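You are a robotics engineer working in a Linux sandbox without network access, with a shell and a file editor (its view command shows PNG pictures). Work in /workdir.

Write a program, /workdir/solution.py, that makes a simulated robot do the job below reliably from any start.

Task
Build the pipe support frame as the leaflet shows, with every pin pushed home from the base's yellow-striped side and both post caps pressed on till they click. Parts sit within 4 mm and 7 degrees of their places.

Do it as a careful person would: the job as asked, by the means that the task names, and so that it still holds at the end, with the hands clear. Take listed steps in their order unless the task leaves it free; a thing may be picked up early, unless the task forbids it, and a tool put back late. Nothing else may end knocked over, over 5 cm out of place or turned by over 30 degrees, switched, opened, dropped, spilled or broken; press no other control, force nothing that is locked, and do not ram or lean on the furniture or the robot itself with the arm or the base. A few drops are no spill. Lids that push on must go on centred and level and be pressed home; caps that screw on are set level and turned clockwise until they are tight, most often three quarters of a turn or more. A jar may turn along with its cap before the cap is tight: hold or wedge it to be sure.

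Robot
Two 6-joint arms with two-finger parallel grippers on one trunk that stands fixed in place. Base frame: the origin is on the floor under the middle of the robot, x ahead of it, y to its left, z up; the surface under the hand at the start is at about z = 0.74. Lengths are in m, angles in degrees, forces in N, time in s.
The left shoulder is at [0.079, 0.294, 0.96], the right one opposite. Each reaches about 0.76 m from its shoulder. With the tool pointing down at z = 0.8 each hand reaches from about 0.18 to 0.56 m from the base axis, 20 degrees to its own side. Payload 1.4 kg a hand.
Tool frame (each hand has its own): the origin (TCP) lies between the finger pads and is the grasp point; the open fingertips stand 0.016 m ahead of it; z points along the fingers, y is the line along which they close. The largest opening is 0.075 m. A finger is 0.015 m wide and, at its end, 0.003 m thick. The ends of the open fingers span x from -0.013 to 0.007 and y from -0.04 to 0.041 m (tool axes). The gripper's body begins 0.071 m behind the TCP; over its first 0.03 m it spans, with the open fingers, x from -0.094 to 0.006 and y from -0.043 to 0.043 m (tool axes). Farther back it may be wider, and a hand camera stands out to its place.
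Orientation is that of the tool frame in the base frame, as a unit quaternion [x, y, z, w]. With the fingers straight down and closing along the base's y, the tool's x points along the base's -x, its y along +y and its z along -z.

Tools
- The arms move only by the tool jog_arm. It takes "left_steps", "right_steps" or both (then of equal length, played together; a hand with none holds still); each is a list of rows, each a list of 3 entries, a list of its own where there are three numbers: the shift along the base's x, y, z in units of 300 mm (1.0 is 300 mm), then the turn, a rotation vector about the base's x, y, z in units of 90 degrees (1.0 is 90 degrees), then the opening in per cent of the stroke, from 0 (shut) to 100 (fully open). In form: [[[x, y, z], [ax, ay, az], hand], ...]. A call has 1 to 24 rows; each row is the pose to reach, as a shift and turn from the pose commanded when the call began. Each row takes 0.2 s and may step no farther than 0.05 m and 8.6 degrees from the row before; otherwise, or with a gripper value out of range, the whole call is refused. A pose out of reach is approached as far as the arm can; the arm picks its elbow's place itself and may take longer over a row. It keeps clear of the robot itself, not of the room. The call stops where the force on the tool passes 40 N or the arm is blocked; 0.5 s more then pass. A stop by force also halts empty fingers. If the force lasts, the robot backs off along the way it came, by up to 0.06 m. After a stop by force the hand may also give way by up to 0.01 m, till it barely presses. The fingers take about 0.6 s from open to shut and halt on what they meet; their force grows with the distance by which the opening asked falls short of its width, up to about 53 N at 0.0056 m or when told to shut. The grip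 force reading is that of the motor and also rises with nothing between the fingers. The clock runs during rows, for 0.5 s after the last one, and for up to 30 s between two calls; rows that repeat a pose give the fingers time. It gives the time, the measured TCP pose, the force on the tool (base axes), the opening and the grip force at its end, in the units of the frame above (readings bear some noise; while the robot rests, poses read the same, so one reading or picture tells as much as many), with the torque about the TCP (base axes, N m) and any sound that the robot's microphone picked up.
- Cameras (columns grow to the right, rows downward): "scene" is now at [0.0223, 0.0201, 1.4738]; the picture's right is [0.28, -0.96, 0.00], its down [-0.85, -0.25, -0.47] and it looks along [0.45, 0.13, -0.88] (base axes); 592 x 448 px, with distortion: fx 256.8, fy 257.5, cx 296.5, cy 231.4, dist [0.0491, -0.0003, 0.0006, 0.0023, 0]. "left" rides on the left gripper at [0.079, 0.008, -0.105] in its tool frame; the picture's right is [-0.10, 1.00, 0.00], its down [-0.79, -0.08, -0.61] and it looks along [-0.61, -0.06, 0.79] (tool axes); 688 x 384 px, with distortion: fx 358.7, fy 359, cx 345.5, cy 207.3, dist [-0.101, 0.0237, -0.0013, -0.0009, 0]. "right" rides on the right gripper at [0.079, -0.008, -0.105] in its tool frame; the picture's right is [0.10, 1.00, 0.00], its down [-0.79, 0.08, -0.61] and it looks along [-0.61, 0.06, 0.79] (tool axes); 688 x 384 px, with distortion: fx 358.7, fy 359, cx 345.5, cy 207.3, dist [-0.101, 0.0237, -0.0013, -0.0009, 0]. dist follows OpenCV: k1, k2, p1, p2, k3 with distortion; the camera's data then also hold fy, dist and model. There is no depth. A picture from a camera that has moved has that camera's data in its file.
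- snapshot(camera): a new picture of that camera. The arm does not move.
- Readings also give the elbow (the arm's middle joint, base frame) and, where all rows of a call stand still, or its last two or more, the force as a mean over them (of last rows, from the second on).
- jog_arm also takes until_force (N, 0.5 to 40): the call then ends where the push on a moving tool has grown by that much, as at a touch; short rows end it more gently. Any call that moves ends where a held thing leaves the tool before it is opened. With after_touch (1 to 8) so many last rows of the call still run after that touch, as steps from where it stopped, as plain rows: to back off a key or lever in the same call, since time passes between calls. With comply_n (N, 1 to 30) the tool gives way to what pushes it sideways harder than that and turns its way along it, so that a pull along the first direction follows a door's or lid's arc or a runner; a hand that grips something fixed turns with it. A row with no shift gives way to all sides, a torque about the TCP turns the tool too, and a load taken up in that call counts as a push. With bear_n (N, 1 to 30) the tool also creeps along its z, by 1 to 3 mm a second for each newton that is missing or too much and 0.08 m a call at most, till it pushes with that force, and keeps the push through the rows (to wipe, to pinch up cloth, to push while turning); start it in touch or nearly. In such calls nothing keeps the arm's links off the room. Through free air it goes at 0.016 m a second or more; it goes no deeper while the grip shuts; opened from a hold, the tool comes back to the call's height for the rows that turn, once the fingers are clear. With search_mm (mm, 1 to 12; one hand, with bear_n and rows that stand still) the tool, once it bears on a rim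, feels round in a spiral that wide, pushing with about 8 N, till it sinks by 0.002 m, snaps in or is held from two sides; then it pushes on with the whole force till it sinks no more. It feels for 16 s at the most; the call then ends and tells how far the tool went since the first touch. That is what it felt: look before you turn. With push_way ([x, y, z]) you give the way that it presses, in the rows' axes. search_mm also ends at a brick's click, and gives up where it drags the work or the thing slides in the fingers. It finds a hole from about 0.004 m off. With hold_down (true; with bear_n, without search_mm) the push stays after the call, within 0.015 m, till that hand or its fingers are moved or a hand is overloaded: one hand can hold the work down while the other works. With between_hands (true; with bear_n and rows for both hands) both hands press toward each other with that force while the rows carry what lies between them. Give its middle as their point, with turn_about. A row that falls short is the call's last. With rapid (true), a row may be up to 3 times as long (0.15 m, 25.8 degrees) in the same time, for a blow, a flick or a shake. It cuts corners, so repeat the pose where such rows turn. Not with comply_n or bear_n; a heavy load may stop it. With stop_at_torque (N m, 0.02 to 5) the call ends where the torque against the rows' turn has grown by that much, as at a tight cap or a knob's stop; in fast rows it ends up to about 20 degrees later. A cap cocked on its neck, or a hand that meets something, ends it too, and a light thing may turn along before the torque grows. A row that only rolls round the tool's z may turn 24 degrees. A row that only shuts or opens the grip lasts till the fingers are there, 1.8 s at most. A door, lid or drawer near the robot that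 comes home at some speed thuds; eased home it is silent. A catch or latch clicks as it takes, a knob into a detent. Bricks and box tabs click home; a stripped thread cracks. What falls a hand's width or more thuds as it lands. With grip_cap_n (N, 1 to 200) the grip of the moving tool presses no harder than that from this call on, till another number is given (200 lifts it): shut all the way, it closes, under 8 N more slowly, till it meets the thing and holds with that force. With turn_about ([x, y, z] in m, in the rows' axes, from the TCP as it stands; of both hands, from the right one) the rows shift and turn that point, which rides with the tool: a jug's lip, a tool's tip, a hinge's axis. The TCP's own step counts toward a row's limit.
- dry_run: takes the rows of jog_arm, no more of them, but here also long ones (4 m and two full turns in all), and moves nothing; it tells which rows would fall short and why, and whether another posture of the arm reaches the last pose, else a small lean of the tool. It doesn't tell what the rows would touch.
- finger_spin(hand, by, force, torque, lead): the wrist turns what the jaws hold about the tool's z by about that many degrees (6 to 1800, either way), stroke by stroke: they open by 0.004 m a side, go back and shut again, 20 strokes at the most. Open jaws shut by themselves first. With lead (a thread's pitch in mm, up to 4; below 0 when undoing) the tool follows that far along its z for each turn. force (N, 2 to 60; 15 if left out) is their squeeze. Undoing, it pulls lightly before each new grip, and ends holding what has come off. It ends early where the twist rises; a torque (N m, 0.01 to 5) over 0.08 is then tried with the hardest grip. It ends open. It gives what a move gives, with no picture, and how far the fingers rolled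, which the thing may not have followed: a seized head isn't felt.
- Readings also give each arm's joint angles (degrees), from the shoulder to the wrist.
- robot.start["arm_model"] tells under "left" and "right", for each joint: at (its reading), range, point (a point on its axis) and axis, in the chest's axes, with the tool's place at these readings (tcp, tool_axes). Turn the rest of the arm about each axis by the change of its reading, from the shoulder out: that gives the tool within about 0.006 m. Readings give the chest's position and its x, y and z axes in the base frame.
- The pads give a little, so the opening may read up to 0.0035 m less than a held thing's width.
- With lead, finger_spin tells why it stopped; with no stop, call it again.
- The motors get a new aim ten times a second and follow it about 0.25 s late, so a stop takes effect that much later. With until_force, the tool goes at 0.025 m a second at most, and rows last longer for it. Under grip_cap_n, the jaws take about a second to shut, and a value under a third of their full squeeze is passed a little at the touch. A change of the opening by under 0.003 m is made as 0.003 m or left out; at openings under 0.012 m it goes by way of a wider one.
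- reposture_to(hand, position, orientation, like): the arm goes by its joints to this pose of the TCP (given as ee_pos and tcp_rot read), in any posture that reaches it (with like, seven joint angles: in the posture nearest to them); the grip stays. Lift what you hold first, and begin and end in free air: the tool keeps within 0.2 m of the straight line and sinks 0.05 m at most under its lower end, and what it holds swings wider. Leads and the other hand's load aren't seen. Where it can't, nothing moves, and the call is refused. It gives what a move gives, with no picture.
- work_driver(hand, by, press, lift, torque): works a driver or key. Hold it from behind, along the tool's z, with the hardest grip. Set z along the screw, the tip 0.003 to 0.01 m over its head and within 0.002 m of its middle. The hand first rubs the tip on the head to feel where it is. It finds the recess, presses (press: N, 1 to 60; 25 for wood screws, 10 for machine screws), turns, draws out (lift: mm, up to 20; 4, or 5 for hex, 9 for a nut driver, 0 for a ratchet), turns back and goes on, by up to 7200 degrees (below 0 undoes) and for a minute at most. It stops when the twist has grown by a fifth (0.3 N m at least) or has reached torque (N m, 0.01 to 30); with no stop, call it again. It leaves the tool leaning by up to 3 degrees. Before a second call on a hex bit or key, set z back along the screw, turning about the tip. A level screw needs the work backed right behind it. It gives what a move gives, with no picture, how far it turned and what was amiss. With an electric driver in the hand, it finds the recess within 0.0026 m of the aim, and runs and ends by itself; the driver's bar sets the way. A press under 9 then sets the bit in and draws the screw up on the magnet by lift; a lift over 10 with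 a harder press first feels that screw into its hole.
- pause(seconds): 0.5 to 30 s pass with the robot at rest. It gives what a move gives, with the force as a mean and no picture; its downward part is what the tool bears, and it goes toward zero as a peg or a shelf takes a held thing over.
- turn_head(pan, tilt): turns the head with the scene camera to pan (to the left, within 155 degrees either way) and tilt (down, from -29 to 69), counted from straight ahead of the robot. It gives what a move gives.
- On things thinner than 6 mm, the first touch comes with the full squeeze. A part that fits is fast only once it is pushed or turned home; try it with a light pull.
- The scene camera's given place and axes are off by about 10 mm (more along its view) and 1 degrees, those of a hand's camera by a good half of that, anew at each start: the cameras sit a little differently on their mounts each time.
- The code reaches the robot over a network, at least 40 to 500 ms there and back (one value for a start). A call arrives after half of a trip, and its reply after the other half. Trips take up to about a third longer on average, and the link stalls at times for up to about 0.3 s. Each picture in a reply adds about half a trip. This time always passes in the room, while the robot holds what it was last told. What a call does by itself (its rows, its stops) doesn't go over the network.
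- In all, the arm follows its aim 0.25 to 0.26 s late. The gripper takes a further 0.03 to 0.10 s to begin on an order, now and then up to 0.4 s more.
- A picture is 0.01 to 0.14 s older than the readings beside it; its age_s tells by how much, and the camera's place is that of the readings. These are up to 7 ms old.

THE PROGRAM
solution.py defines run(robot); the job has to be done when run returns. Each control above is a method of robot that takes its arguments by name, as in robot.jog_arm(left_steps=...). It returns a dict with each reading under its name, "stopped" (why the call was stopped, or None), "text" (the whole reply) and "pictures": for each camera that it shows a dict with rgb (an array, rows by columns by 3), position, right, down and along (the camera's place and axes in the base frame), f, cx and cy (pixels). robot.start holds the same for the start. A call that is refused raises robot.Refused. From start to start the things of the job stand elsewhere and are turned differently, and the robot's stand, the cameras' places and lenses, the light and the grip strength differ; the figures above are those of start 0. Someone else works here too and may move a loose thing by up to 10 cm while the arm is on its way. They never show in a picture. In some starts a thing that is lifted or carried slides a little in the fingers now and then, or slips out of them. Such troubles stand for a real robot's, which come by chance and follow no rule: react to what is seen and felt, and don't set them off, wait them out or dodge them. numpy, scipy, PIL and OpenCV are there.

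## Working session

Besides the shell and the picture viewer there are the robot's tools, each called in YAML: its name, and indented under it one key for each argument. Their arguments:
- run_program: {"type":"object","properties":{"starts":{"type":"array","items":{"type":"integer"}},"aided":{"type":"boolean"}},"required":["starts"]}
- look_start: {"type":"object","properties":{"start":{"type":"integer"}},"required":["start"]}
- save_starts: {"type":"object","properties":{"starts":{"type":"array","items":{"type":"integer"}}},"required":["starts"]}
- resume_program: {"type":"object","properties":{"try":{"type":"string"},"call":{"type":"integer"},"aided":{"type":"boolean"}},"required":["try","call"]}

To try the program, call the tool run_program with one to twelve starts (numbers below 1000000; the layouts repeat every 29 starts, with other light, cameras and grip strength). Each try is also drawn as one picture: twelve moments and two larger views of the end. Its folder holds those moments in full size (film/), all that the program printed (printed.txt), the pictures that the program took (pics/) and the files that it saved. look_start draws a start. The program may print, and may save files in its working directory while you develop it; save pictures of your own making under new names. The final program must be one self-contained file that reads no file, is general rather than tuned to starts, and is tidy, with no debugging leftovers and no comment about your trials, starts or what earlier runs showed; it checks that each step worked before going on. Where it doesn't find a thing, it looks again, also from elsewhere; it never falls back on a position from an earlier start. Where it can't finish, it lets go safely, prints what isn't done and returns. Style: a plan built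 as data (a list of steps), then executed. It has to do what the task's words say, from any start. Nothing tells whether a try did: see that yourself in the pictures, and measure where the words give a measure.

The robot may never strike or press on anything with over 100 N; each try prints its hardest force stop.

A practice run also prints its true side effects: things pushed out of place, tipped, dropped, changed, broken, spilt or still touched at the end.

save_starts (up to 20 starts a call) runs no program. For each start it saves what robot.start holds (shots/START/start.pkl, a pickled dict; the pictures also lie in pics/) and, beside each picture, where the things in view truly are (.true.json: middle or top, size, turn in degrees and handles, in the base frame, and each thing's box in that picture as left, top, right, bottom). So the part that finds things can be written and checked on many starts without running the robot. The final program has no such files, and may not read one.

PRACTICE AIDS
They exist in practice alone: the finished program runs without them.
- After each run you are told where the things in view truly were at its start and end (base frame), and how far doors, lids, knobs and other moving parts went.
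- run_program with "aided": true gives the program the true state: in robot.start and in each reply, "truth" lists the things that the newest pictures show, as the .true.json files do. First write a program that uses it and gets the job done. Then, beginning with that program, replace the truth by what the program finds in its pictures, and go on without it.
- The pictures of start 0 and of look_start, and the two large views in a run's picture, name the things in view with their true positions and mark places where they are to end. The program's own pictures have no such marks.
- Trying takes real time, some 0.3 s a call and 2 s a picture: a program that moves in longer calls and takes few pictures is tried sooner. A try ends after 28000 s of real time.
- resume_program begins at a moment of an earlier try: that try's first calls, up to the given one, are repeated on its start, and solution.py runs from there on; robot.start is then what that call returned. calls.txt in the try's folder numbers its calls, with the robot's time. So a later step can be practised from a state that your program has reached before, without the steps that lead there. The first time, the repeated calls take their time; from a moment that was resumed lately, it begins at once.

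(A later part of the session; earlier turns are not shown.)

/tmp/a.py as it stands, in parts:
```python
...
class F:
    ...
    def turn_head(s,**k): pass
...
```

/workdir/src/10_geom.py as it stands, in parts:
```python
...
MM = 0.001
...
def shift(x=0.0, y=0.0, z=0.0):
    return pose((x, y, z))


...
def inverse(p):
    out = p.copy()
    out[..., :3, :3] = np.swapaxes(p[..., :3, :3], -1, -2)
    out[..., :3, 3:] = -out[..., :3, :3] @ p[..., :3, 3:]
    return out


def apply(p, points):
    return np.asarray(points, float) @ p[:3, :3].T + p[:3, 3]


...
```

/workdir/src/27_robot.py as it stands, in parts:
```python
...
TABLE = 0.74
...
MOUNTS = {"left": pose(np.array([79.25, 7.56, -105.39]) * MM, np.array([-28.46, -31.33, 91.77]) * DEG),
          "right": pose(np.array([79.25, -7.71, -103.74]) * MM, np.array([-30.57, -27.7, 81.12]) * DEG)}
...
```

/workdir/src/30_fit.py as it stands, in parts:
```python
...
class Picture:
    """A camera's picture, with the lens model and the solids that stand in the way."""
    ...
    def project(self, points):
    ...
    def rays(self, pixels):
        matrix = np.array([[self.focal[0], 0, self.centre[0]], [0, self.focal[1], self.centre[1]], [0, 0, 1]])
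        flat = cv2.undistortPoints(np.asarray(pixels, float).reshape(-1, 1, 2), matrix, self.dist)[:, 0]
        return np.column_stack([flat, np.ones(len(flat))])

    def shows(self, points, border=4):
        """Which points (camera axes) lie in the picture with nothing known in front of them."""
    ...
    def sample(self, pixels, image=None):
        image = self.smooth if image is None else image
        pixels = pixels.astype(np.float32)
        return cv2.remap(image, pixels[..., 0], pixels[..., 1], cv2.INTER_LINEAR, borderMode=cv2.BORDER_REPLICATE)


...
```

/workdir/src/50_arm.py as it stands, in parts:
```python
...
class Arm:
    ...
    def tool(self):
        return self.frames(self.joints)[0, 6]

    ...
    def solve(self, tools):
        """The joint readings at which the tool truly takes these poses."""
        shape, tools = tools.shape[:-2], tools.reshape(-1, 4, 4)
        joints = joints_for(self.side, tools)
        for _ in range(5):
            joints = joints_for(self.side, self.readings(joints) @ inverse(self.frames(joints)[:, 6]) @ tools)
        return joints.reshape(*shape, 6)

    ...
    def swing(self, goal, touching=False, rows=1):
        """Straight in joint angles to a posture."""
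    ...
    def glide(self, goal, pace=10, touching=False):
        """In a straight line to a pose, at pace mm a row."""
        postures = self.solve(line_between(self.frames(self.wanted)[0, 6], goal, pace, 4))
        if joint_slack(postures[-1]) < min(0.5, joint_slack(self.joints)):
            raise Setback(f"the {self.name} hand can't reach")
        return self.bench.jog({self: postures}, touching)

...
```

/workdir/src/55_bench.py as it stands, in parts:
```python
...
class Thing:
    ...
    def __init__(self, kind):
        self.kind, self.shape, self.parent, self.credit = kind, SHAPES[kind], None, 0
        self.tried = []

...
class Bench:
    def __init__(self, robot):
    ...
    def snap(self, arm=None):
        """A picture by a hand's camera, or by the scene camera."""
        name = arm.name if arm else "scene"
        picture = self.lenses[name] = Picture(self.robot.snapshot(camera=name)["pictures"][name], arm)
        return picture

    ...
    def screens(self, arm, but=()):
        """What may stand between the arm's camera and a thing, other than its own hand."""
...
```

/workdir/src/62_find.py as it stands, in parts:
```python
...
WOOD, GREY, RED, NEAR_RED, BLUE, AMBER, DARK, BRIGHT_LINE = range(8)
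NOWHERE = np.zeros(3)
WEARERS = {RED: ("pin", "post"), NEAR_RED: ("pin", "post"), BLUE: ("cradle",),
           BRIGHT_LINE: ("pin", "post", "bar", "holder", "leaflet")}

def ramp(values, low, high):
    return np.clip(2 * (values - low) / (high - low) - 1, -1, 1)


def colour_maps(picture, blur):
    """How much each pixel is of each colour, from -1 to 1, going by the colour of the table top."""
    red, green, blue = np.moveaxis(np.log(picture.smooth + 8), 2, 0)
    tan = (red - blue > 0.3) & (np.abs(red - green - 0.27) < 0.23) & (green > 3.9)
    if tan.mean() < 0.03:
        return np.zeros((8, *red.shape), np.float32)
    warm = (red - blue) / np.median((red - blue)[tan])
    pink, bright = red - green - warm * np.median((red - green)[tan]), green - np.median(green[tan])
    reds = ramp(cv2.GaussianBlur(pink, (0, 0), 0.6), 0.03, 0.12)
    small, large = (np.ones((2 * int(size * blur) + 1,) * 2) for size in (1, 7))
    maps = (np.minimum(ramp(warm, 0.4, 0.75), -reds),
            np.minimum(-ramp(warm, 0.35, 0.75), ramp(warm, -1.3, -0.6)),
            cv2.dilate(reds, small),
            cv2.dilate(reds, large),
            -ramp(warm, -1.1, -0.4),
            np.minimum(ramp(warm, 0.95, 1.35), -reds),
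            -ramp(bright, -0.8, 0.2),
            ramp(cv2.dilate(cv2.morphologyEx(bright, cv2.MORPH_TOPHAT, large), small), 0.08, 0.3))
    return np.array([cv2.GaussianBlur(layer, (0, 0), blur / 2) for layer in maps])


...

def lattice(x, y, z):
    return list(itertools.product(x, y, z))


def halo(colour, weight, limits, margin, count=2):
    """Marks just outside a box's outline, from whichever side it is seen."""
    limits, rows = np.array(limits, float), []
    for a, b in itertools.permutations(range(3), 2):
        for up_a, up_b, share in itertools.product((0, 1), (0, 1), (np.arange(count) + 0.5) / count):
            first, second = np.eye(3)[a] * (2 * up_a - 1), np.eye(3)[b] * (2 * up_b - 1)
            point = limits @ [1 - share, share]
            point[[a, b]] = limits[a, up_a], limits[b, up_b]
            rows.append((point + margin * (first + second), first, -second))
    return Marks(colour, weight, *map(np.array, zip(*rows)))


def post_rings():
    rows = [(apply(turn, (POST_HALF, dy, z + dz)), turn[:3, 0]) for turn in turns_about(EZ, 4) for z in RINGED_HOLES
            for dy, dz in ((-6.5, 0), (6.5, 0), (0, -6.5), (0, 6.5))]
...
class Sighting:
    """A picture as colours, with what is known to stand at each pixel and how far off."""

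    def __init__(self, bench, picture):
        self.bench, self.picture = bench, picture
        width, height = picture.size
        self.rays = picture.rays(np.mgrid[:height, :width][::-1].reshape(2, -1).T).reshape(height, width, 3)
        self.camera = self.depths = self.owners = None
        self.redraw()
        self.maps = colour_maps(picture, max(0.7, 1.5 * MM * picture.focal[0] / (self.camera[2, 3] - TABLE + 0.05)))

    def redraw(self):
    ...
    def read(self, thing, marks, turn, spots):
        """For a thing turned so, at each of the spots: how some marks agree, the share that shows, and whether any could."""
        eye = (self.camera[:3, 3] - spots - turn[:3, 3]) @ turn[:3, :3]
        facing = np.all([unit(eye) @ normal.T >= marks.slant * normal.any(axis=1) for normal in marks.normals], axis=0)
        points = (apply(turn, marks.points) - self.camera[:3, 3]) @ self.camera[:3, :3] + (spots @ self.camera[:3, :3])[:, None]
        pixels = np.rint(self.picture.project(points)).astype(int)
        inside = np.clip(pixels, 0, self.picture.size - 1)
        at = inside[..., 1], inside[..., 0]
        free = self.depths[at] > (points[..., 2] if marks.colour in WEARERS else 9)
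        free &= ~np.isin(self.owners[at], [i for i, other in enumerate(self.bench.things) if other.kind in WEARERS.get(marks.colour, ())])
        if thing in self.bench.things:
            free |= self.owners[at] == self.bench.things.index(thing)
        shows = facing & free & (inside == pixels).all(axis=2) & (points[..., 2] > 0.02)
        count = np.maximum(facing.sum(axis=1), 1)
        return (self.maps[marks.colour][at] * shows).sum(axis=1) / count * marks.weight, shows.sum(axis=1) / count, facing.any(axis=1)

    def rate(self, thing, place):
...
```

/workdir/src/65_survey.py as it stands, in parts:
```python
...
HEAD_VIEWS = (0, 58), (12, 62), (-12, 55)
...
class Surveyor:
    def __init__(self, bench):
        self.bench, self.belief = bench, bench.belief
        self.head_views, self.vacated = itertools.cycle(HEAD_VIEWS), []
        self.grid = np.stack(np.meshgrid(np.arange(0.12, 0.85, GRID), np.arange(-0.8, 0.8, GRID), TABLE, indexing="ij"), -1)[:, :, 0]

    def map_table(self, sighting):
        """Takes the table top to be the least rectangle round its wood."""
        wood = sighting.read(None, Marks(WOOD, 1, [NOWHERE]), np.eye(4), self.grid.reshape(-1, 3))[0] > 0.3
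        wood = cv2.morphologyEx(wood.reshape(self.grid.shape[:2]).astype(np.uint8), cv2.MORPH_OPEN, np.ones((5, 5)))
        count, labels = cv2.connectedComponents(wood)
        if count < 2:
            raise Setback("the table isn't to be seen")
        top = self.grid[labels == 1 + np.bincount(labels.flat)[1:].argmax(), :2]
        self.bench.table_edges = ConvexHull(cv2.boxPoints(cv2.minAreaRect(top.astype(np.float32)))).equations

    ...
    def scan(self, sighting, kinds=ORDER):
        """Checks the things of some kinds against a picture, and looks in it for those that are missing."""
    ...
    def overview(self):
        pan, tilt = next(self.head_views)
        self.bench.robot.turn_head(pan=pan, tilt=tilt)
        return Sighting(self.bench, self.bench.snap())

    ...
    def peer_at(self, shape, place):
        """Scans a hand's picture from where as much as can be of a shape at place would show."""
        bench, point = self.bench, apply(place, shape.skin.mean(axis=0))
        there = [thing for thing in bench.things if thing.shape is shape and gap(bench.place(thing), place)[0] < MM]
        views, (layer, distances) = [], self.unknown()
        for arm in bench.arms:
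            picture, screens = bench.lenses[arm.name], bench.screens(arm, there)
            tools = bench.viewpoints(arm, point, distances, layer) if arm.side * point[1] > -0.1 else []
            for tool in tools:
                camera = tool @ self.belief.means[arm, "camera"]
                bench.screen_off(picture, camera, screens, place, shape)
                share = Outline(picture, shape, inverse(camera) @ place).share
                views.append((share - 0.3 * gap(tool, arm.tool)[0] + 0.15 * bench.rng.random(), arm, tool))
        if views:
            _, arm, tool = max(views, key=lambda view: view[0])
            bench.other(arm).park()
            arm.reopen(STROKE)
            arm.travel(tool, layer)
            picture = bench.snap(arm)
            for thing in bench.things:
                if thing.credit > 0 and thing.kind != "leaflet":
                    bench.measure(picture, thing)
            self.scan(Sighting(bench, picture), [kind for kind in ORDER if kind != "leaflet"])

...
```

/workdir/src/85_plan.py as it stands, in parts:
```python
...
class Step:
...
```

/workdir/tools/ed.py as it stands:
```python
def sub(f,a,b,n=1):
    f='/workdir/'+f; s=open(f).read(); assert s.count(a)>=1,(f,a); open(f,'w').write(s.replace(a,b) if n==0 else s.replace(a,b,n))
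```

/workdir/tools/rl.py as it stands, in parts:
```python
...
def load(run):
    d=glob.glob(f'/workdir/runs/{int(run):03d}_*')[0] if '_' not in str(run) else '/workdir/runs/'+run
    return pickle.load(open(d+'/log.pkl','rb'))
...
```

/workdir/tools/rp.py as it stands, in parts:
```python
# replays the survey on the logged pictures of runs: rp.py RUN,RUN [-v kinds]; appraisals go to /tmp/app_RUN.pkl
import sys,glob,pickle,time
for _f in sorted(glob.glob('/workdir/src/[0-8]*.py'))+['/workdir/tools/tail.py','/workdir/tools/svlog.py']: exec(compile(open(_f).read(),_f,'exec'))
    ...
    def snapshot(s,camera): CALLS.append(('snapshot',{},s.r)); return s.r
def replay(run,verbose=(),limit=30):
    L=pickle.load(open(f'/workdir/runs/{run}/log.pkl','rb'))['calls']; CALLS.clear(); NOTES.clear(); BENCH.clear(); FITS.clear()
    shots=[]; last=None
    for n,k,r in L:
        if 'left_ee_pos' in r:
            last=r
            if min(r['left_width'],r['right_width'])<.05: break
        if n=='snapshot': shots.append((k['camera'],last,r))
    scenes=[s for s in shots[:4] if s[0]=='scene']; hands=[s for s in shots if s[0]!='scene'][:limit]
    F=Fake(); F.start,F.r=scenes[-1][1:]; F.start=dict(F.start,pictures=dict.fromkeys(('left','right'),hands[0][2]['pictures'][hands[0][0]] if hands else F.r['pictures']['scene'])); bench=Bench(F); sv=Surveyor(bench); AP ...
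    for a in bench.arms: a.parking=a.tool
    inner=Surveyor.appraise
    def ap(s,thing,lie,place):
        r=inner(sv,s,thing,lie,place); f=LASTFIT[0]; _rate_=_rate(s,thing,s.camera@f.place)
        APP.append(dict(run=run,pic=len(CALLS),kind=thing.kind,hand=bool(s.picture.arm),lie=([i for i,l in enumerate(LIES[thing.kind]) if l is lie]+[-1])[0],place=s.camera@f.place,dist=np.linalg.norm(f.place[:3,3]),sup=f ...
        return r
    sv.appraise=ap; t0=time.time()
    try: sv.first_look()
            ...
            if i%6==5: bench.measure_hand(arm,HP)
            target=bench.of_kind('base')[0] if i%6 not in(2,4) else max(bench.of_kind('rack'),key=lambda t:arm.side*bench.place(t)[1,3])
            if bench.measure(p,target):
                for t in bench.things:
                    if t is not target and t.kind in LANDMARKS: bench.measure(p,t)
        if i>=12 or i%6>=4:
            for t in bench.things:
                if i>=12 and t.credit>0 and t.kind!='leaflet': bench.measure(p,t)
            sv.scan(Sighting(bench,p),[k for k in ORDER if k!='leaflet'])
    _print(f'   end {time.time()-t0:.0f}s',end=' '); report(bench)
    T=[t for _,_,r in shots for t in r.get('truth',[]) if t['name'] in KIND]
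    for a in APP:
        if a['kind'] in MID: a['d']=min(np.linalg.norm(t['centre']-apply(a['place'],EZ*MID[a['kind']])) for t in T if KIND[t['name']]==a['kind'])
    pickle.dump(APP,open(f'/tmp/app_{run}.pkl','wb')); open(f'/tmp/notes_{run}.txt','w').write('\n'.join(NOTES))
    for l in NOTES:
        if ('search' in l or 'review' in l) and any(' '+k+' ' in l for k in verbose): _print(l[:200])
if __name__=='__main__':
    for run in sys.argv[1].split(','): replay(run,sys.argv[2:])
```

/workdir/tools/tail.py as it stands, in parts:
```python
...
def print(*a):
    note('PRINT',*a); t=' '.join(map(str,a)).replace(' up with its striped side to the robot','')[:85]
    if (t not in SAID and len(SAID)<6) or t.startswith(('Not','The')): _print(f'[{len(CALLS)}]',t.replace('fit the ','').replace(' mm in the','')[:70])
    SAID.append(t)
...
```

```bash
cd /workdir && sed -n 60,179p src/30_fit.py; grep -n "\.rgb\|Picture(" src/*.py; grep -n "^STAND\|^ROOM\|^FINGER_PROFILE\|^MOUNTS" -A2 src/27_robot.py
```

```text
        along = unit(picture.project(apply(place, self.at + 1e-4 * tangent[keep])) - self.pixels)
        self.normal = along[:, ::-1] * [1, -1]
        outward = picture.project(apply(place, self.at + 1e-4 * out[keep])) - self.pixels
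        self.normal *= np.where((outward * self.normal).sum(1) < 0, -1, 1)[:, None]
        self.flaw = 0.25 ** 2 + (0.15 * MM * picture.focal[0] / apply(place, self.at)[:, 2]) ** 2
        self.weight = self.trust / (0.5 ** 2 + self.flaw * np.bincount(self.edge)[self.edge] / 2)

    def pixels_at(self, place):
        return self.picture.project(apply(place, self.at))

    def offsets(self, place):
        """How far each point moves along its normal, in pixels, if the shape stands at place."""
        return ((self.pixels_at(place) - self.pixels) * self.normal).sum(1)

    def jacobian(self):
        return np.column_stack([self.offsets(nudge(self.place, 1e-5 * e)) for e in np.eye(6)]) / 1e-5

    def profiles(self, reach):
        """Edge strength (about 1 for a plain edge) along each point's normal, every half pixel."""
        steps = np.arange(-reach - 0.5, reach + 1, 0.5)
        line = self.pixels[:, None] + steps[None, :, None] * self.normal[:, None]
        along = self.normal[:, None, ::-1] * [1, -1]
        before, middle, after = (self.picture.sample(line + k * along) for k in (-1.5, 0, 1.5))
        colour = (before + middle + after) / 3
        inward = colour[:, :-2] - colour[:, 2:]
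        cued = np.maximum((inward * CUES[self.cue][:, None]).sum(2), 0)
        slope = np.where(self.cue[:, None] == ANY, np.linalg.norm(inward, axis=2), cued)
        askew = np.linalg.norm(after - before, axis=2)[:, 1:-1] / 3
        straight = slope ** 2 / (slope ** 2 + 2 * askew ** 2 + 1e-6)
        scale = 3.0 + 0.05 * colour[:, 1:-1].mean(2)
        return steps[1:-1], slope, slope * straight / scale

    def candidates(self, reach, count=4):
        """The strongest edges across each point: their offsets in pixels and their merits in 0..1."""
        steps, slope, strength = self.profiles(reach)
        low, mid, high = slope[:, :-2], slope[:, 1:-1], slope[:, 2:]
        peaks = np.where((mid >= low) & (mid > high), strength[:, 1:-1], 0)
        where = steps[1:-1] + 0.25 * (high - low) / np.maximum(2 * mid - low - high, 1e-6)
        best = np.argsort(-peaks, axis=1)[:, :count]
        peaks = np.take_along_axis(peaks, best, 1)
        merit = peaks ** 2 / (peaks ** 2 + 0.6 ** 2) * (peaks / (peaks[:, :1] + 1e-6)) ** 0.25
        return np.where(peaks > 0, np.take_along_axis(where, best, 1), 1e3), merit


@dataclass
class Fit:
    """A fitted pose, what the picture says about it (info, pull), and the share of its edges that show."""
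    place: np.ndarray
    info: np.ndarray = field(default_factory=lambda: np.zeros((6, 6)))
    pull: np.ndarray = field(default_factory=lambda: np.zeros(6))
    support: float = 0.0
    points: int = 0
    surprise: float = 0.0

    @property
    def worth(self):
        return self.support - 0.004 * self.surprise


def settle(picture, shape, start, prior, cov, reaches=(6, 3, 2.5)):
    """Draws a shape's edges onto the picture's, from `start`, against a prior belief (prior, cov).

    Blur and glare make outlines swell or shrink, so a seventh unknown stands for that.
    """
    place = start
    for reach in reaches:
        outline = Outline(picture, shape, place)
        if len(outline.at) < 8:
            return Fit(start)
        found, merit = outline.candidates(reach)
        jacobian = np.column_stack([outline.jacobian(), outline.trust == 1])
        stiffness = np.linalg.inv(block_diag(cov, outline.flaw.mean()))
        back, step = np.r_[step_between(place, prior), 0], np.zeros(7)
        leeway = np.minimum((jacobian[:, :6] @ cov * jacobian[:, :6]).sum(1, keepdims=True), reach ** 2 / 4 - 1)
        for part in (1, 0.5, 0.25, 0.1, 0, 0):
            match = merit * np.exp(-0.5 * (found - (jacobian @ step)[:, None]) ** 2 / (0.8 ** 2 + part * leeway))
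            share = match / (match.sum(1, keepdims=True) + 0.15)
            info = (jacobian.T * (outline.weight * share.sum(1))) @ jacobian
            pull = jacobian.T @ (outline.weight * (share * np.where(share > 0, found, 0)).sum(1))
            step = np.linalg.solve(info + stiffness, pull + stiffness @ back)
        place = nudge(place, step[:6])
    hits = (merit * np.exp(-0.5 * (found - (jacobian @ step)[:, None]) ** 2)).max(1)
    off = step_between(prior, place)
    swell = info[:6, 6] / (info[6, 6] + stiffness[6, 6])
    info, pull = info[:6, :6] - np.outer(swell, info[6, :6]), pull[:6] - swell * pull[6]
    return Fit(place, info, pull - info @ step[:6], np.average(hits, weights=outline.trust), len(hits),
               off @ stiffness[:6, :6] @ off)


def fit(picture, shape, prior, cov, tries=3):
    """Finds a shape near where it is believed to be (camera axes), anywhere within that belief."""
    outline = Outline(picture, shape, prior)
    if len(outline.at) < 8:
        return Fit(prior)
    root = np.linalg.cholesky(cov)
    moves = outline.jacobian() @ root
    _, sizes, ways = np.linalg.svd(moves / np.sqrt(len(moves)), full_matrices=False)
    if sizes[0] < 1.2:
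        return settle(picture, shape, prior, prior, cov)
    reach = int(np.clip(3.5 * np.linalg.norm(moves, axis=1).max(), 6, 70))
    steps, _, strength = outline.profiles(reach)
    merit = (strength ** 2 / (strength ** 2 + 1.0)).astype(np.float32)
    rng = np.random.default_rng(0)
    draws = np.vstack([np.zeros(6), rng.normal(size=(2500, 6)) * 1.3 * np.minimum(sizes / 2, 1)]) @ ways
    rows = np.arange(len(moves))
    for blur in np.geomspace(max(sizes[0] / 3, 1.0), 1.0, 4):
        soft = cv2.GaussianBlur(cv2.dilate(merit, np.ones((1, 2 * int(blur) + 1))), (0, 1), 2 * blur)
        index = np.clip(np.rint((draws @ moves.T - steps[0]) * 2).astype(int), 0, len(steps) - 1)
        score = soft[rows, index] @ outline.trust / outline.trust.sum() - 0.003 * (draws ** 2).sum(1)
        kept = []
        for i in np.argsort(-score)[:400]:
            if all(np.linalg.norm(ways @ (draws[i] - other) * sizes) > 1.5 * blur for other in kept):
                kept.append(draws[i])
                if len(kept) == 10:
                    break
        jitter = rng.normal(size=(120, 6)) * np.minimum(0.7 * blur / sizes, 0.6) @ ways
        draws = (np.array(kept)[:, None] + np.vstack([np.zeros(6), jitter])).reshape(-1, 6)
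    fits = [settle(picture, shape, nudge(prior, root @ draw), prior, cov) for draw in kept[:tries]]
    return max(fits, key=lambda f: f.worth)

src/30_fit.py:9:        self.rgb = np.ascontiguousarray(data["rgb"])
src/30_fit.py:10:        self.smooth = cv2.GaussianBlur(self.rgb.astype(np.float32), (0, 0), 0.6)
src/30_fit.py:11:        self.size = np.array(self.rgb.shape[1::-1])
src/55_bench.py:36:        self.lenses = {arm.name: Picture(robot.start["pictures"][arm.name], arm) for arm in self.arms}
src/55_bench.py:125:        picture = self.lenses[name] = Picture(self.robot.snapshot(camera=name)["pictures"][name], arm)
14:MOUNTS = {"left": pose(np.array([79.25, 7.56, -105.39]) * MM, np.array([-28.46, -31.33, 91.77]) * DEG),
15-          "right": pose(np.array([79.25, -7.71, -103.74]) * MM, np.array([-30.57, -27.7, 81.12]) * DEG)}
16:FINGER_PROFILE = ((7, 16), (-3, 16), (-55, -30), (-94, -38), (-94, -56), (7, -56))
17-GRIPPER_BODY = (-94, 7), (-44, 44), (-88, -55)
18-# Limbs as (joint that carries it, end, end, radius), with the arm at rest and its shoulder on y = 0.
--
26:ROOM = np.array([((-0.3, 0.162), (-0.44, 0.44), (0.78, 0.86)), ((-0.07, 0.01), (-0.04, 0.04), (0.86, 1.6)),
27-                 ((-0.07, 0.08), (-0.09, 0.09), (1.38, 1.6)), ((-1, 2), (-2, 2), (0, TABLE)),
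28-                 ((0.9, 2), (-2, 2), (0, 2)), ((-1, 2), (0.9, 2), (0, 2)), ((-1, 2), (-2, -0.85), (0, 2))])
--
30:STAND = box(*ROOM[0] / MM)
31-
32-
```

```bash
cd /workdir && cat > /tmp/probe.py <<'EOF'
def make_plan(b,s):
    def go():
        bench=b.bench
        for arm in bench.arms:
            arm.glide(shift(z=max(0, 0.99 - arm.tool[2, 3])) @ arm.tool); arm.swing(arm.solve(arm.parking))
        for pan,tilt in ((0,58),(0,40),(0,25),(0,69),(25,45)):
            bench.robot.turn_head(pan=pan,tilt=tilt); bench.snap()
    return [Step('x',go,())]
EOF
tools/dv /tmp/probe.py
```

```text
(no output)
```

run_program:
  starts: [1006]
  aided: true

```text
start 1006: the program ran to its end; ended at 22 s after 14 calls; force stops 0; side effects: none; picture: runs/028_start1006/film.png
truly, at the start (base frame, m): frame base middle [0.371, -0.034, 0.768], turned -100.0 degrees; frame post middle [0.508, 0.334, 0.835], turned -128.0 degrees; frame pin middle [0.338, 0.332, 0.763], turned -90.0 degrees; frame pin middle [0.338, 0.28, 0.763], turned -90.0 degrees; frame pin middle [0.338, 0.228, 0.763], turned -90.0 degrees; frame crossbar middle [0.244, 0.217, 0.755], turned -94.0 degrees; pipe cradle middle [0.429, 0.167, 0.755], turned -123.0 degrees; frame post middle [0.222, -0.142, 0.835], turned 23.0 degrees; frame pin middle [0.338, -0.268, 0.763], turned -90.0 degrees; frame pin middle [0.338, -0.32, 0.763], turned -90.0 degrees; frame pin middle [0.338, -0.372, 0.763], turned -90.0 degrees; frame crossbar middle [0.219, -0.315, 0.755], turned -93.0 degrees; pipe cradle middle [0.514, -0.151, 0.755], turned -62.0 degrees; post cap middle [0.492, 0.079, 0.751], turned 9.0 degrees; post cap middle [0.323, -0.455, 0.751], turned 129.0 degrees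; leaflet middle [0.667, 0.004, 0.873], turned -87.0 degrees
truly, at the end (base frame, m): frame base middle [0.371, -0.034, 0.768], turned -100.0 degrees; frame post middle [0.508, 0.334, 0.835], turned -128.0 degrees; frame pin middle [0.338, 0.332, 0.763], turned -90.0 degrees; frame pin middle [0.338, 0.28, 0.763], turned -90.0 degrees; frame pin middle [0.338, 0.228, 0.763], turned -90.0 degrees; frame crossbar middle [0.244, 0.217, 0.755], turned -94.0 degrees; pipe cradle middle [0.429, 0.167, 0.755], turned -123.0 degrees; frame post middle [0.222, -0.142, 0.835], turned 23.0 degrees; frame pin middle [0.338, -0.268, 0.763], turned -90.0 degrees; frame pin middle [0.338, -0.32, 0.763], turned -90.0 degrees; frame pin middle [0.338, -0.372, 0.763], turned -90.0 degrees; frame crossbar middle [0.219, -0.315, 0.755], turned -93.0 degrees; pipe cradle middle [0.514, -0.151, 0.755], turned -62.0 degrees; post cap middle [0.492, 0.079, 0.751], turned 9.0 degrees; post cap middle [0.323, -0.455, 0.751], turned 129.0 degrees; lock bolt middle [0.262, 0.544, 0.772], turned -90.0 degrees
[14] The frame is built.
cpu 0 calls 14
```

```bash
cd /workdir && cat > /tmp/v.py <<'EOF'
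from rl import *
L=load('025_start1006')['calls']
P=[r['pictures']['scene']['rgb'][...,::-1] for n,k,r in L if n=='snapshot']
print([p.mean().round() for p in P])
cv2.imwrite('view/a.png',np.vstack([np.hstack(P[:2]),np.hstack(P[2:4])]))
EOF
tools/py /tmp/v.py
```

```text
Traceback (most recent call last):
  File "/tmp/v.py", line 2, in <module>
    L=load('025_start1006')['calls']
      ~~~~^^^^^^^^^^^^^^^^^
  File "/workdir/tools/rl.py", line 7, in load
    return pickle.load(open(d+'/log.pkl','rb'))
                       ~~~~^^^^^^^^^^^^^^^^^^^
FileNotFoundError: [Errno 2] No such file or directory: '/workdir/runs/025_start1006/log.pkl'
```

View /workdir/view/a.png

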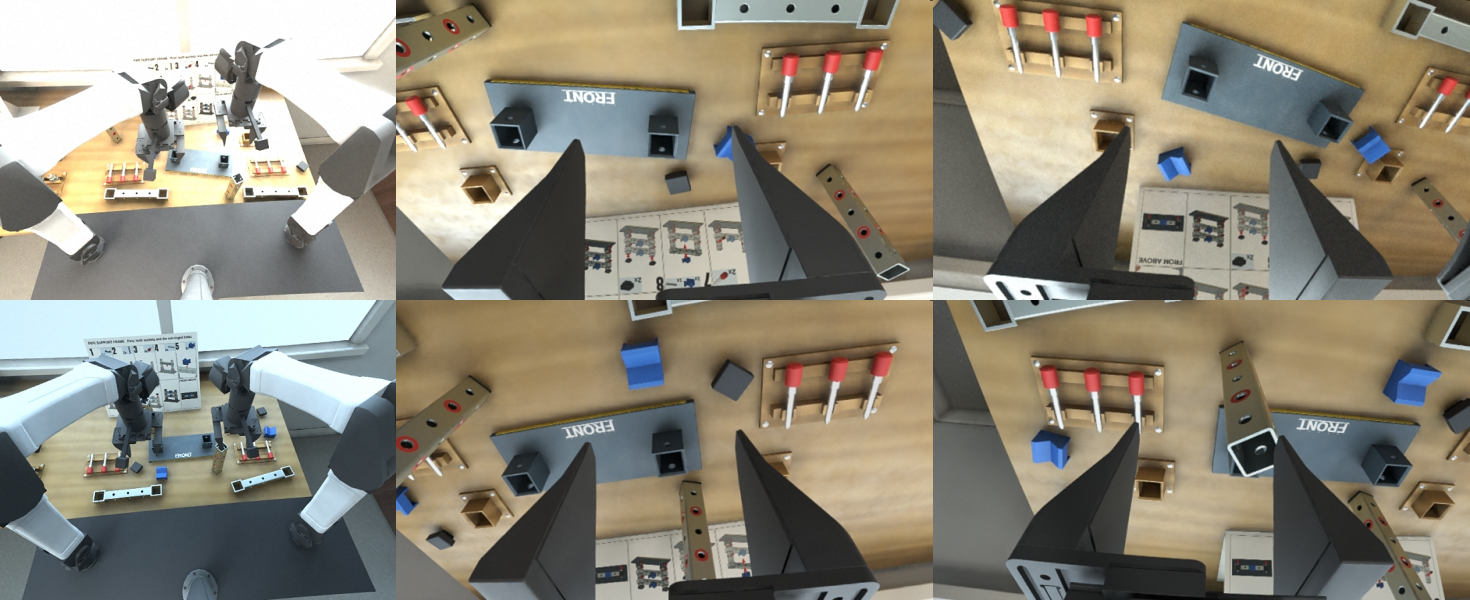

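```bash
cd /workdir && sed -i 's/025_/028_/' /tmp/v.py && tools/py /tmp/v.py; tools/dv
```

```text
[np.float64(208.0), np.float64(230.0), np.float64(241.0), np.float64(201.0), np.float64(225.0)]
```

View /workdir/view/a.png

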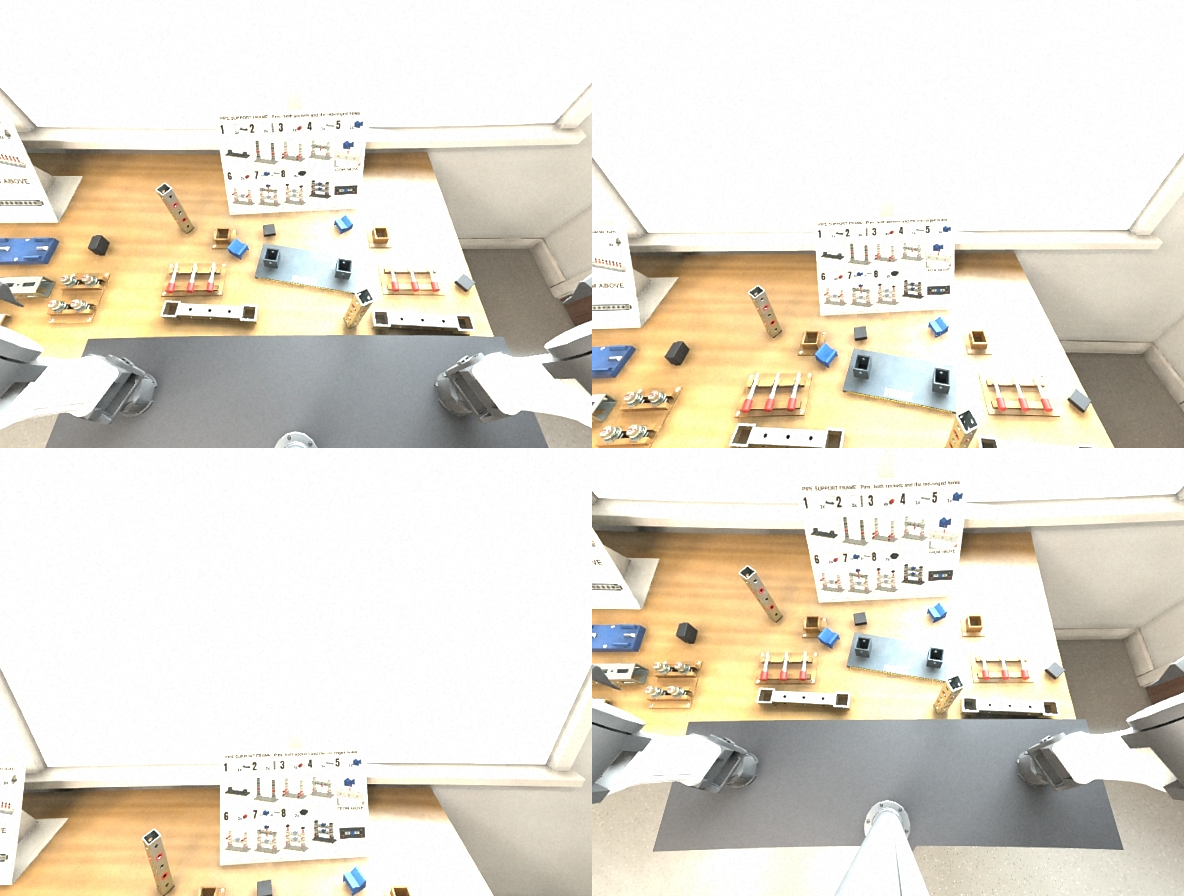

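```bash
cd /workdir && cat > /tmp/st3.py <<'EOF'
from rl import *
import os
np.set_printoptions(precision=2)
class F: pass
rows=[]
def cast(bench,p):
    s=Sighting.__new__(Sighting); s.bench,s.picture=bench,p; w,h=p.size
    s.rays=p.rays(np.mgrid[:h,:w][::-1].reshape(2,-1).T).reshape(h,w,3); s.redraw()
    n=len(bench.screens(p.arm))-(0 if p.arm else 1); m=cv2.erode((s.owners==n).astype(np.uint8),np.ones((15,15)))>0
    l=np.log(p.smooth+8); rb=l[...,0]-l[...,2]; rg=l[...,0]-l[...,1]
    t=(rb-np.median(rb[m])>.3)&(l[...,1]>3.9)&(np.abs(rg-np.median(rg[m])-.27)<.23)
    return np.median(rb[m]),np.median(rb[t])-np.median(rb[m]),np.median(rg[m]),np.median(rg[t])-np.median(rg[m]),m.mean()
for i in sorted(map(int,os.listdir('shots')))[29:70]:
    f=F(); f.start=pickle.load(open(f'shots/{i}/start.pkl','rb')); b=Bench(f)
    rows.append([i,*cast(b,Picture(f.start['pictures']['scene'])),*cast(b,b.lenses['left']),*cast(b,b.lenses['right'])])
R=np.array(rows)
for k,cam in enumerate(('scene','left','right')):
    for j,n in enumerate(('ref rb','diff','ref rg','diff','mask')):
        v=R[:,1+5*k+j]; o=np.argsort(v); print(cam,n,'med %.2f sd %.3f'%(np.median(v),v.std()),'low',[(int(R[i,0]),float(round(v[i],2))) for i in o[:2]],'high',[(int(R[i,0]),float(round(v[i],2))) for i in o[-2:]])
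for run in('024_start253','024_start258','023_start219'):
    L=load(run)['calls']; f=F(); f.start=[r for n,k,r in L if n=='jog_arm'][0]; f.start=dict(f.start,pictures=dict.fromkeys(('left','right'),[r for n,k,r in L if n=='snapshot'][1]['pictures']['left'])); b=Bench(f)
    P=[r['pictures']['left'] for n,k,r in L[:250] if n=='snapshot' and k['camera']=='left'][:10]
    print(run,np.array([cast(b,Picture(p,b.arms[0]))[:2] for p in P]).T)
EOF
tools/py /tmp/st3.py
```

```text
scene ref rb med -0.07 sd 0.058 low [(251, -0.26), (1011, -0.19)] high [(1032, 0.02), (1034, 0.03)]
scene diff med 0.55 sd 0.042 low [(1009, 0.41), (1016, 0.43)] high [(1014, 0.59), (1022, 0.6)]
scene ref rg med -0.04 sd 0.032 low [(251, -0.16), (1011, -0.09)] high [(1020, 0.02), (1034, 0.03)]
scene diff med 0.19 sd 0.014 low [(1016, 0.16), (1009, 0.16)] high [(1004, 0.21), (1022, 0.23)]
scene mask med 0.17 sd 0.033 low [(1022, 0.08), (1033, 0.09)] high [(1027, 0.22), (1031, 0.22)]
left ref rb med 0.02 sd 0.056 low [(1027, -0.11), (1017, -0.1)] high [(1025, 0.11), (1018, 0.12)]
left diff med 0.49 sd 0.039 low [(251, 0.41), (1016, 0.41)] high [(1003, 0.54), (1021, 0.54)]
left ref rg med 0.00 sd 0.031 low [(1017, -0.08), (1027, -0.07)] high [(1024, 0.06), (1018, 0.07)]
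left diff med 0.17 sd 0.016 low [(1000, 0.13), (1016, 0.13)] high [(1031, 0.19), (1027, 0.2)]
left mask med 0.24 sd 0.000 low [(251, 0.24), (1000, 0.24)] high [(1038, 0.24), (1039, 0.24)]
right ref rb med -0.00 sd 0.063 low [(1026, -0.12), (1008, -0.12)] high [(1035, 0.19), (1010, 0.2)]
right diff med 0.49 sd 0.032 low [(1016, 0.4), (1000, 0.42)] high [(1007, 0.53), (1003, 0.54)]
right ref rg med -0.00 sd 0.037 low [(1026, -0.07), (1008, -0.07)] high [(1035, 0.09), (1010, 0.11)]
right diff med 0.17 sd 0.013 low [(1009, 0.14), (1019, 0.14)] high [(1023, 0.19), (1027, 0.19)]
right mask med 0.23 sd 0.000 low [(251, 0.23), (1000, 0.23)] high [(1038, 0.23), (1039, 0.23)]
024_start253 [[0.14 0.2  0.12 0.04 0.17 0.1  0.13 0.12 0.16 0.12]
 [0.45 0.35 0.45 0.53 0.39 0.46 0.46 0.48 0.39 0.43]]
024_start258 [[0.03 0.01 0.03 0.04 0.19 0.06 0.03 0.11 0.09 0.  ]
 [0.47 0.44 0.46 0.51 0.34 0.5  0.46 0.38 0.43 0.44]]
023_start219 [[ 0.08 -0.03 -0.   -0.03  0.03  0.09  0.06 -0.06 -0.02  0.01]
 [ 0.45  0.5   0.43  0.57  0.46  0.4   0.46  0.57  0.42  0.45]]
```

```bash
cd /workdir && cat > /tmp/e2.py <<'EOF'
from ed import sub
sub('src/62_find.py','''def colour_maps(picture, blur):
    """How much each pixel is of each colour, from -1 to 1, going by the colour of the table top."""
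    red, green, blue = np.moveaxis(np.log(picture.smooth + 8), 2, 0)
''','''def lattice(x, y, z):
    return list(itertools.product(x, y, z))


def colour_cast(picture):
    """A camera's tint, as logs by channel, going by the open grey fingers or by the robot's slate stand."""
    if picture.arm:
        camera, points, tint = MOUNTS[picture.arm.name], lattice((-25, -15, -5), (-45, 45), range(-45, -15, 3)), 0
    else:
        camera, points, tint = picture.given, lattice(range(60, 140, 10), range(-150, 151, 15), [860]), SLATE
    logs = np.log(picture.sample(picture.project(apply(inverse(camera), np.array(points) * MM))[None])[0] + 8)
    return np.median(logs - logs[:, 1:2], axis=0) - tint


def colour_maps(picture, cast, blur):
    """How much each pixel is of each colour, from -1 to 1, going by the colour of the table top."""
    red, green, blue = np.moveaxis(np.log(picture.smooth + 8) - cast.astype(np.float32), 2, 0)
''')
sub('src/62_find.py','''def lattice(x, y, z):
    return list(itertools.product(x, y, z))


def halo''','def halo')
sub('src/62_find.py','NOWHERE = np.zeros(3)\n','NOWHERE = np.zeros(3)\nSLATE = np.array([-0.04, 0, 0.03])\n')
sub('src/62_find.py','def __init__(self, bench, picture):','def __init__(self, bench, picture, cast):')
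sub('src/62_find.py','''        self.maps = colour_maps(picture, max(0.7, 1.5 * MM * picture.focal[0] / (self.camera[2, 3] - TABLE + 0.05)))
''','''        blur = max(0.7, 1.5 * MM * picture.focal[0] / (self.camera[2, 3] - TABLE + 0.05))
        self.maps, self.glare = colour_maps(picture, cast, blur), (1 + ramp(picture.smooth[..., 1], 232, 250)) / 2
''')
sub('src/62_find.py','''        count = np.maximum(facing.sum(axis=1), 1)
        return (self.maps[marks.colour][at] * shows).sum(axis=1) / count * marks.weight, shows.sum(axis=1) / count, facing.any(axis=1)
''','''        agreement = self.maps[marks.colour][at] * np.sign(marks.weight)
        if marks.colour in (WOOD, GREY):
            agreement += self.glare[at] * np.maximum(0.4 - agreement, 0)
        count = np.maximum(facing.sum(axis=1), 1)
        return (agreement * shows).sum(axis=1) / count * abs(marks.weight), shows.sum(axis=1) / count, facing.any(axis=1)
''')
sub('src/65_survey.py','''        self.head_views, self.vacated = itertools.cycle(HEAD_VIEWS), []
''','''        self.head_views, self.vacated = itertools.cycle(HEAD_VIEWS), []
        self.casts = {picture.arm: colour_cast(picture) for picture in bench.lenses.values()}
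''')
sub('src/65_survey.py','''    def map_table(self''','''    def sight(self, picture):
        return Sighting(self.bench, picture, self.casts[picture.arm])

    def map_table(self''')
sub('src/65_survey.py','return Sighting(self.bench, self.bench.snap())','return self.sight(self.bench.snap())')
sub('src/65_survey.py','self.scan(Sighting(bench, picture),','self.scan(self.sight(picture),')
sub('src/55_bench.py','''        self.lenses = {arm.name: Picture(robot.start["pictures"][arm.name], arm) for arm in self.arms}
''','''        carriers = {"scene": None, **{arm.name: arm for arm in self.arms}}
        self.lenses = {name: Picture(robot.start["pictures"][name], arm) for name, arm in carriers.items()}
''')
sub('tools/rp.py','sv.scan(Sighting(bench,p),','sv.scan(sv.sight(p),')
sub('tools/rp.py',"F.start=dict(F.start,pictures=dict.fromkeys(('left','right'),hands[0][2]['pictures'][hands[0][0]] if hands else F.r['pictures']['scene']))","F.start=dict(F.start,pictures=startpics(run))")
sub('tools/rp.py',"def replay(","""def startpics(run):
    import json
    return {c:dict(json.load(open(f'/workdir/runs/{run}/pics/000_{c}.json')),rgb=cv2.imread(f'/workdir/runs/{run}/pics/000_{c}.png')[...,::-1]) for c in('scene','left','right')}
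def replay(""")
sub('tools/rp.py',"scenes[-1][1:]","scenes[int(os.environ.get('SC',0))][1:]")
sub('tools/rp.py',"import sys,glob,pickle,time","import sys,glob,pickle,time,os")
sub('tools/rp.py',"replay(run,sys.argv[2:])","replay(run,sys.argv[2:],int(os.environ.get('LIM',30)))")
EOF
tools/py /tmp/e2.py; cat runs/028_start1006/pics/000_left.json | head -c 600; echo; LIM=0 tools/py tools/rp.py 028_start1006,024_start251 leaflet rack base
```

```text
{"position": [0.1828, 0.0861, 1.0991], "right": [0.0992, 0.9951, -0.002], "down": [0.7878, -0.0773, 0.611], "along": [0.6079, -0.0622, -0.7916], "f": 358.7, "cx": 345.5, "cy": 207.3, "fy": 359.0, "dist": [-0.101, 0.0237, -0.0013, -0.0009, 0], "model": "radial", "age_s": 0.022}
028_start1006 scene survey [-7. -4.  0.] 1 pics base d1 y-179 t0/0; MISS cap [0.32, -0.46, 0.75]; holder:1; cap:1
   end 65s survey [-7. -4.  0.] 1 pics base d1 y-179 t0/0; MISS cap [0.32, -0.46, 0.75]; holder:1; cap:1
[1]   search 1 rack new FOUND c1 [0.336, 0.272, 0.74] y0 t0 n853 sup 0.70 sur 10 col 0.98 sh 1.00 ok | [0.328, 0.276, 0.74] y-3 t0 n853 sup 0.70 sur 14 col 0.98 sh 1.00 ok
[1]   search 1 rack new FOUND c1 [0.332, -0.304, 0.74] y0 t0 n855 sup 0.53 sur 7 col 0.91 sh 1.00 ok | [0.344, -0.304, 0.74] y0 t0 n853 sup 0.53 sur 7 col 0.85 sh 1.00 ok
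[1]   search 1 leaflet new FOUND c1 [0.568, 0.0, 0.74] y3 t20 n240 sup 0.72 sur 5 col 0.84 sh 1.00 ok | [0.576, 0.008, 0.74] y0 t20 n240 sup 0.71 sur 6 col 0.84 sh 1.00 ok
[1]   search 1 base new FOUND c0 [0.384, -0.032, 0.74] y80 t0 n499 sup 0.67 sur 6 col 0.61 sh 1.00 ok | [0.384, -0.032, 0.74] y80 t0 n499 sup 0.67 sur 6 col 0.61 sh 1.00 ok
024_start251 scene survey [-17.   3.  -0.] 1 pics 
   end 14s survey [-17.   3.  -0.] 1 pics 
[1]   search 1 rack new FOUND c1 [0.404, 0.328, 0.74] y0 t0 n853 sup 0.77 sur 5 col 0.96 sh 1.00 ok | [0.396, 0.328, 0.74] y-3 t0 n853 sup 0.77 sur 8 col 0.96 sh 1.00 ok
[1]   search 1 rack new FOUND c1 [0.396, -0.272, 0.74] y3 t0 n853 sup 0.75 sur 4 col 0.94 sh 1.00 ok | [0.4, -0.268, 0.74] y-3 t0 n853 sup 0.75 sur 5 col 0.93 sh 1.00 ok
[1]   search 1 leaflet new FOUND c1 [0.632, 0.128, 0.74] y6 t20 n240 sup 0.80 sur 8 col 0.90 sh 1.00 ok | [0.64, 0.128, 0.74] y3 t20 n240 sup 0.80 sur 5 col 0.87 sh 1.00 ok
[1]   search 1 base new FOUND c0 [0.448, 0.024, 0.74] y-90 t0 n544 sup 0.72 sur 1 col 0.98 sh 1.00 ok | [0.456, 0.024, 0.74] y-85 t0 n544 sup 0.72 sur 2 col 0.98 sh 1.00 ok
```

```bash
cd /workdir && sed -i 's|    _print(run,.scene.,end=. .); report(bench)|    _print(run,"edges",[round(float(-e[2]*np.sign(e[np.abs(e[:2]).argmax()])),2) for e in bench.table_edges[:4][np.argsort(np.arctan2(*bench.table_edges[:4,:2].T).round()%6)]],end=" "); report(bench)\n    if not limit: return|' tools/rp.py && (LIM=0 tools/py tools/rp.py 028_start1006,$(ls runs | grep -E "^02[0234]_" | tr '\n' ',' | sed 's/,$//') > /tmp/rp.txt 2>&1 &) ; tools/n 024_start253 195 260 | cut -c1-200 | tail -40
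```

```text
[198]   probe -> short -2.1 side [-0.  -0.3  0.9]
[200] travel left [0.409, 0.298, 0.841]
[205]   inspect -> pin at 30 mm in the left post [-0.2  0.7  2.8]
[205] mount ======== pin at 30 mm in the right post
[205] take right pin cost 3.2 hold 28 [-34.    0.    7.5] lean 10 twin 0 cant 0 way 0
[205] travel left [0.16, 0.5, 1.0]
[207] travel right [0.341, -0.265, 0.827]
[221]      truth-belief pin [ 1. -5. -2.] tilt 90 89.7 yaw -90.0 -89.4
[221] travel right [0.3, -0.011, 0.787]
[226]      truth-belief pin [ 3. -3. -1.] tilt 90 89.9 yaw -92.0 -90.1
[228]      truth-belief pin [ 2. -3. -1.] tilt 91 90.1 yaw -93.0 -90.6
[228]   doubts_at_mouth -> [0.52]
[243]   probe -> short 11.7 side [-0.  -1.1 -0.1]
[246] travel right [0.365, -0.078, 0.844]
[248]   inspect -> pin at 30 mm in the right post [10.5  1.1  1.4]
[248] PRINT fit the pin at 30 mm in the right post: no finger reaches the pin at 30 mm in the right post
[249] travel right [0.16, -0.5, 1.0]
[252]   review pin [0.403, -0.226, 0.757] 1 -> -1 [-0.06  1.  ]
[252]   search 252 pin new none [0.368, -0.224, 0.769] y0 t30 n113 sup 0.86 sur 19 col 1.00 sh 0.33 no | [0.38, -0.216, 0.756] y-10 t20 n201 sup 0.83 sur 15 col 1.00 sh 0
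[252]   review pin [0.403, -0.226, 0.757] -1 -> -2 [-0.06  1.  ]
[252]   search 252 pin new none [0.368, -0.224, 0.769] y0 t30 n113 sup 0.86 sur 19 col 1.00 sh 0.33 no | [0.38, -0.216, 0.756] y-10 t20 n201 sup 0.83 sur 15 col 1.00 sh 0
[252] peer_at pin [0.403, -0.226, 0.757]
[252] travel right [0.334, -0.309, 0.927]
[254]   search 254 pin old FOUND c1 [0.392, -0.212, 0.759] y-10 t15 n222 sup 0.69 sur 9 col 1.00 sh 1.00 ok | [0.396, -0.204, 0.747] y10 t6 n222 sup 0.68 sur 13 col 1.00 
[254] mount ======== pin at 30 mm in the right post
[254] travel right [0.347, 0.023, 0.955]
[258]   inspect -> pin at 30 mm in the right post [10.2  1.2  1.8]
[258] PRINT fit the pin at 30 mm in the right post: no finger reaches the pin at 30 mm in the right post
[258] travel right [0.16, -0.5, 1.0]
```

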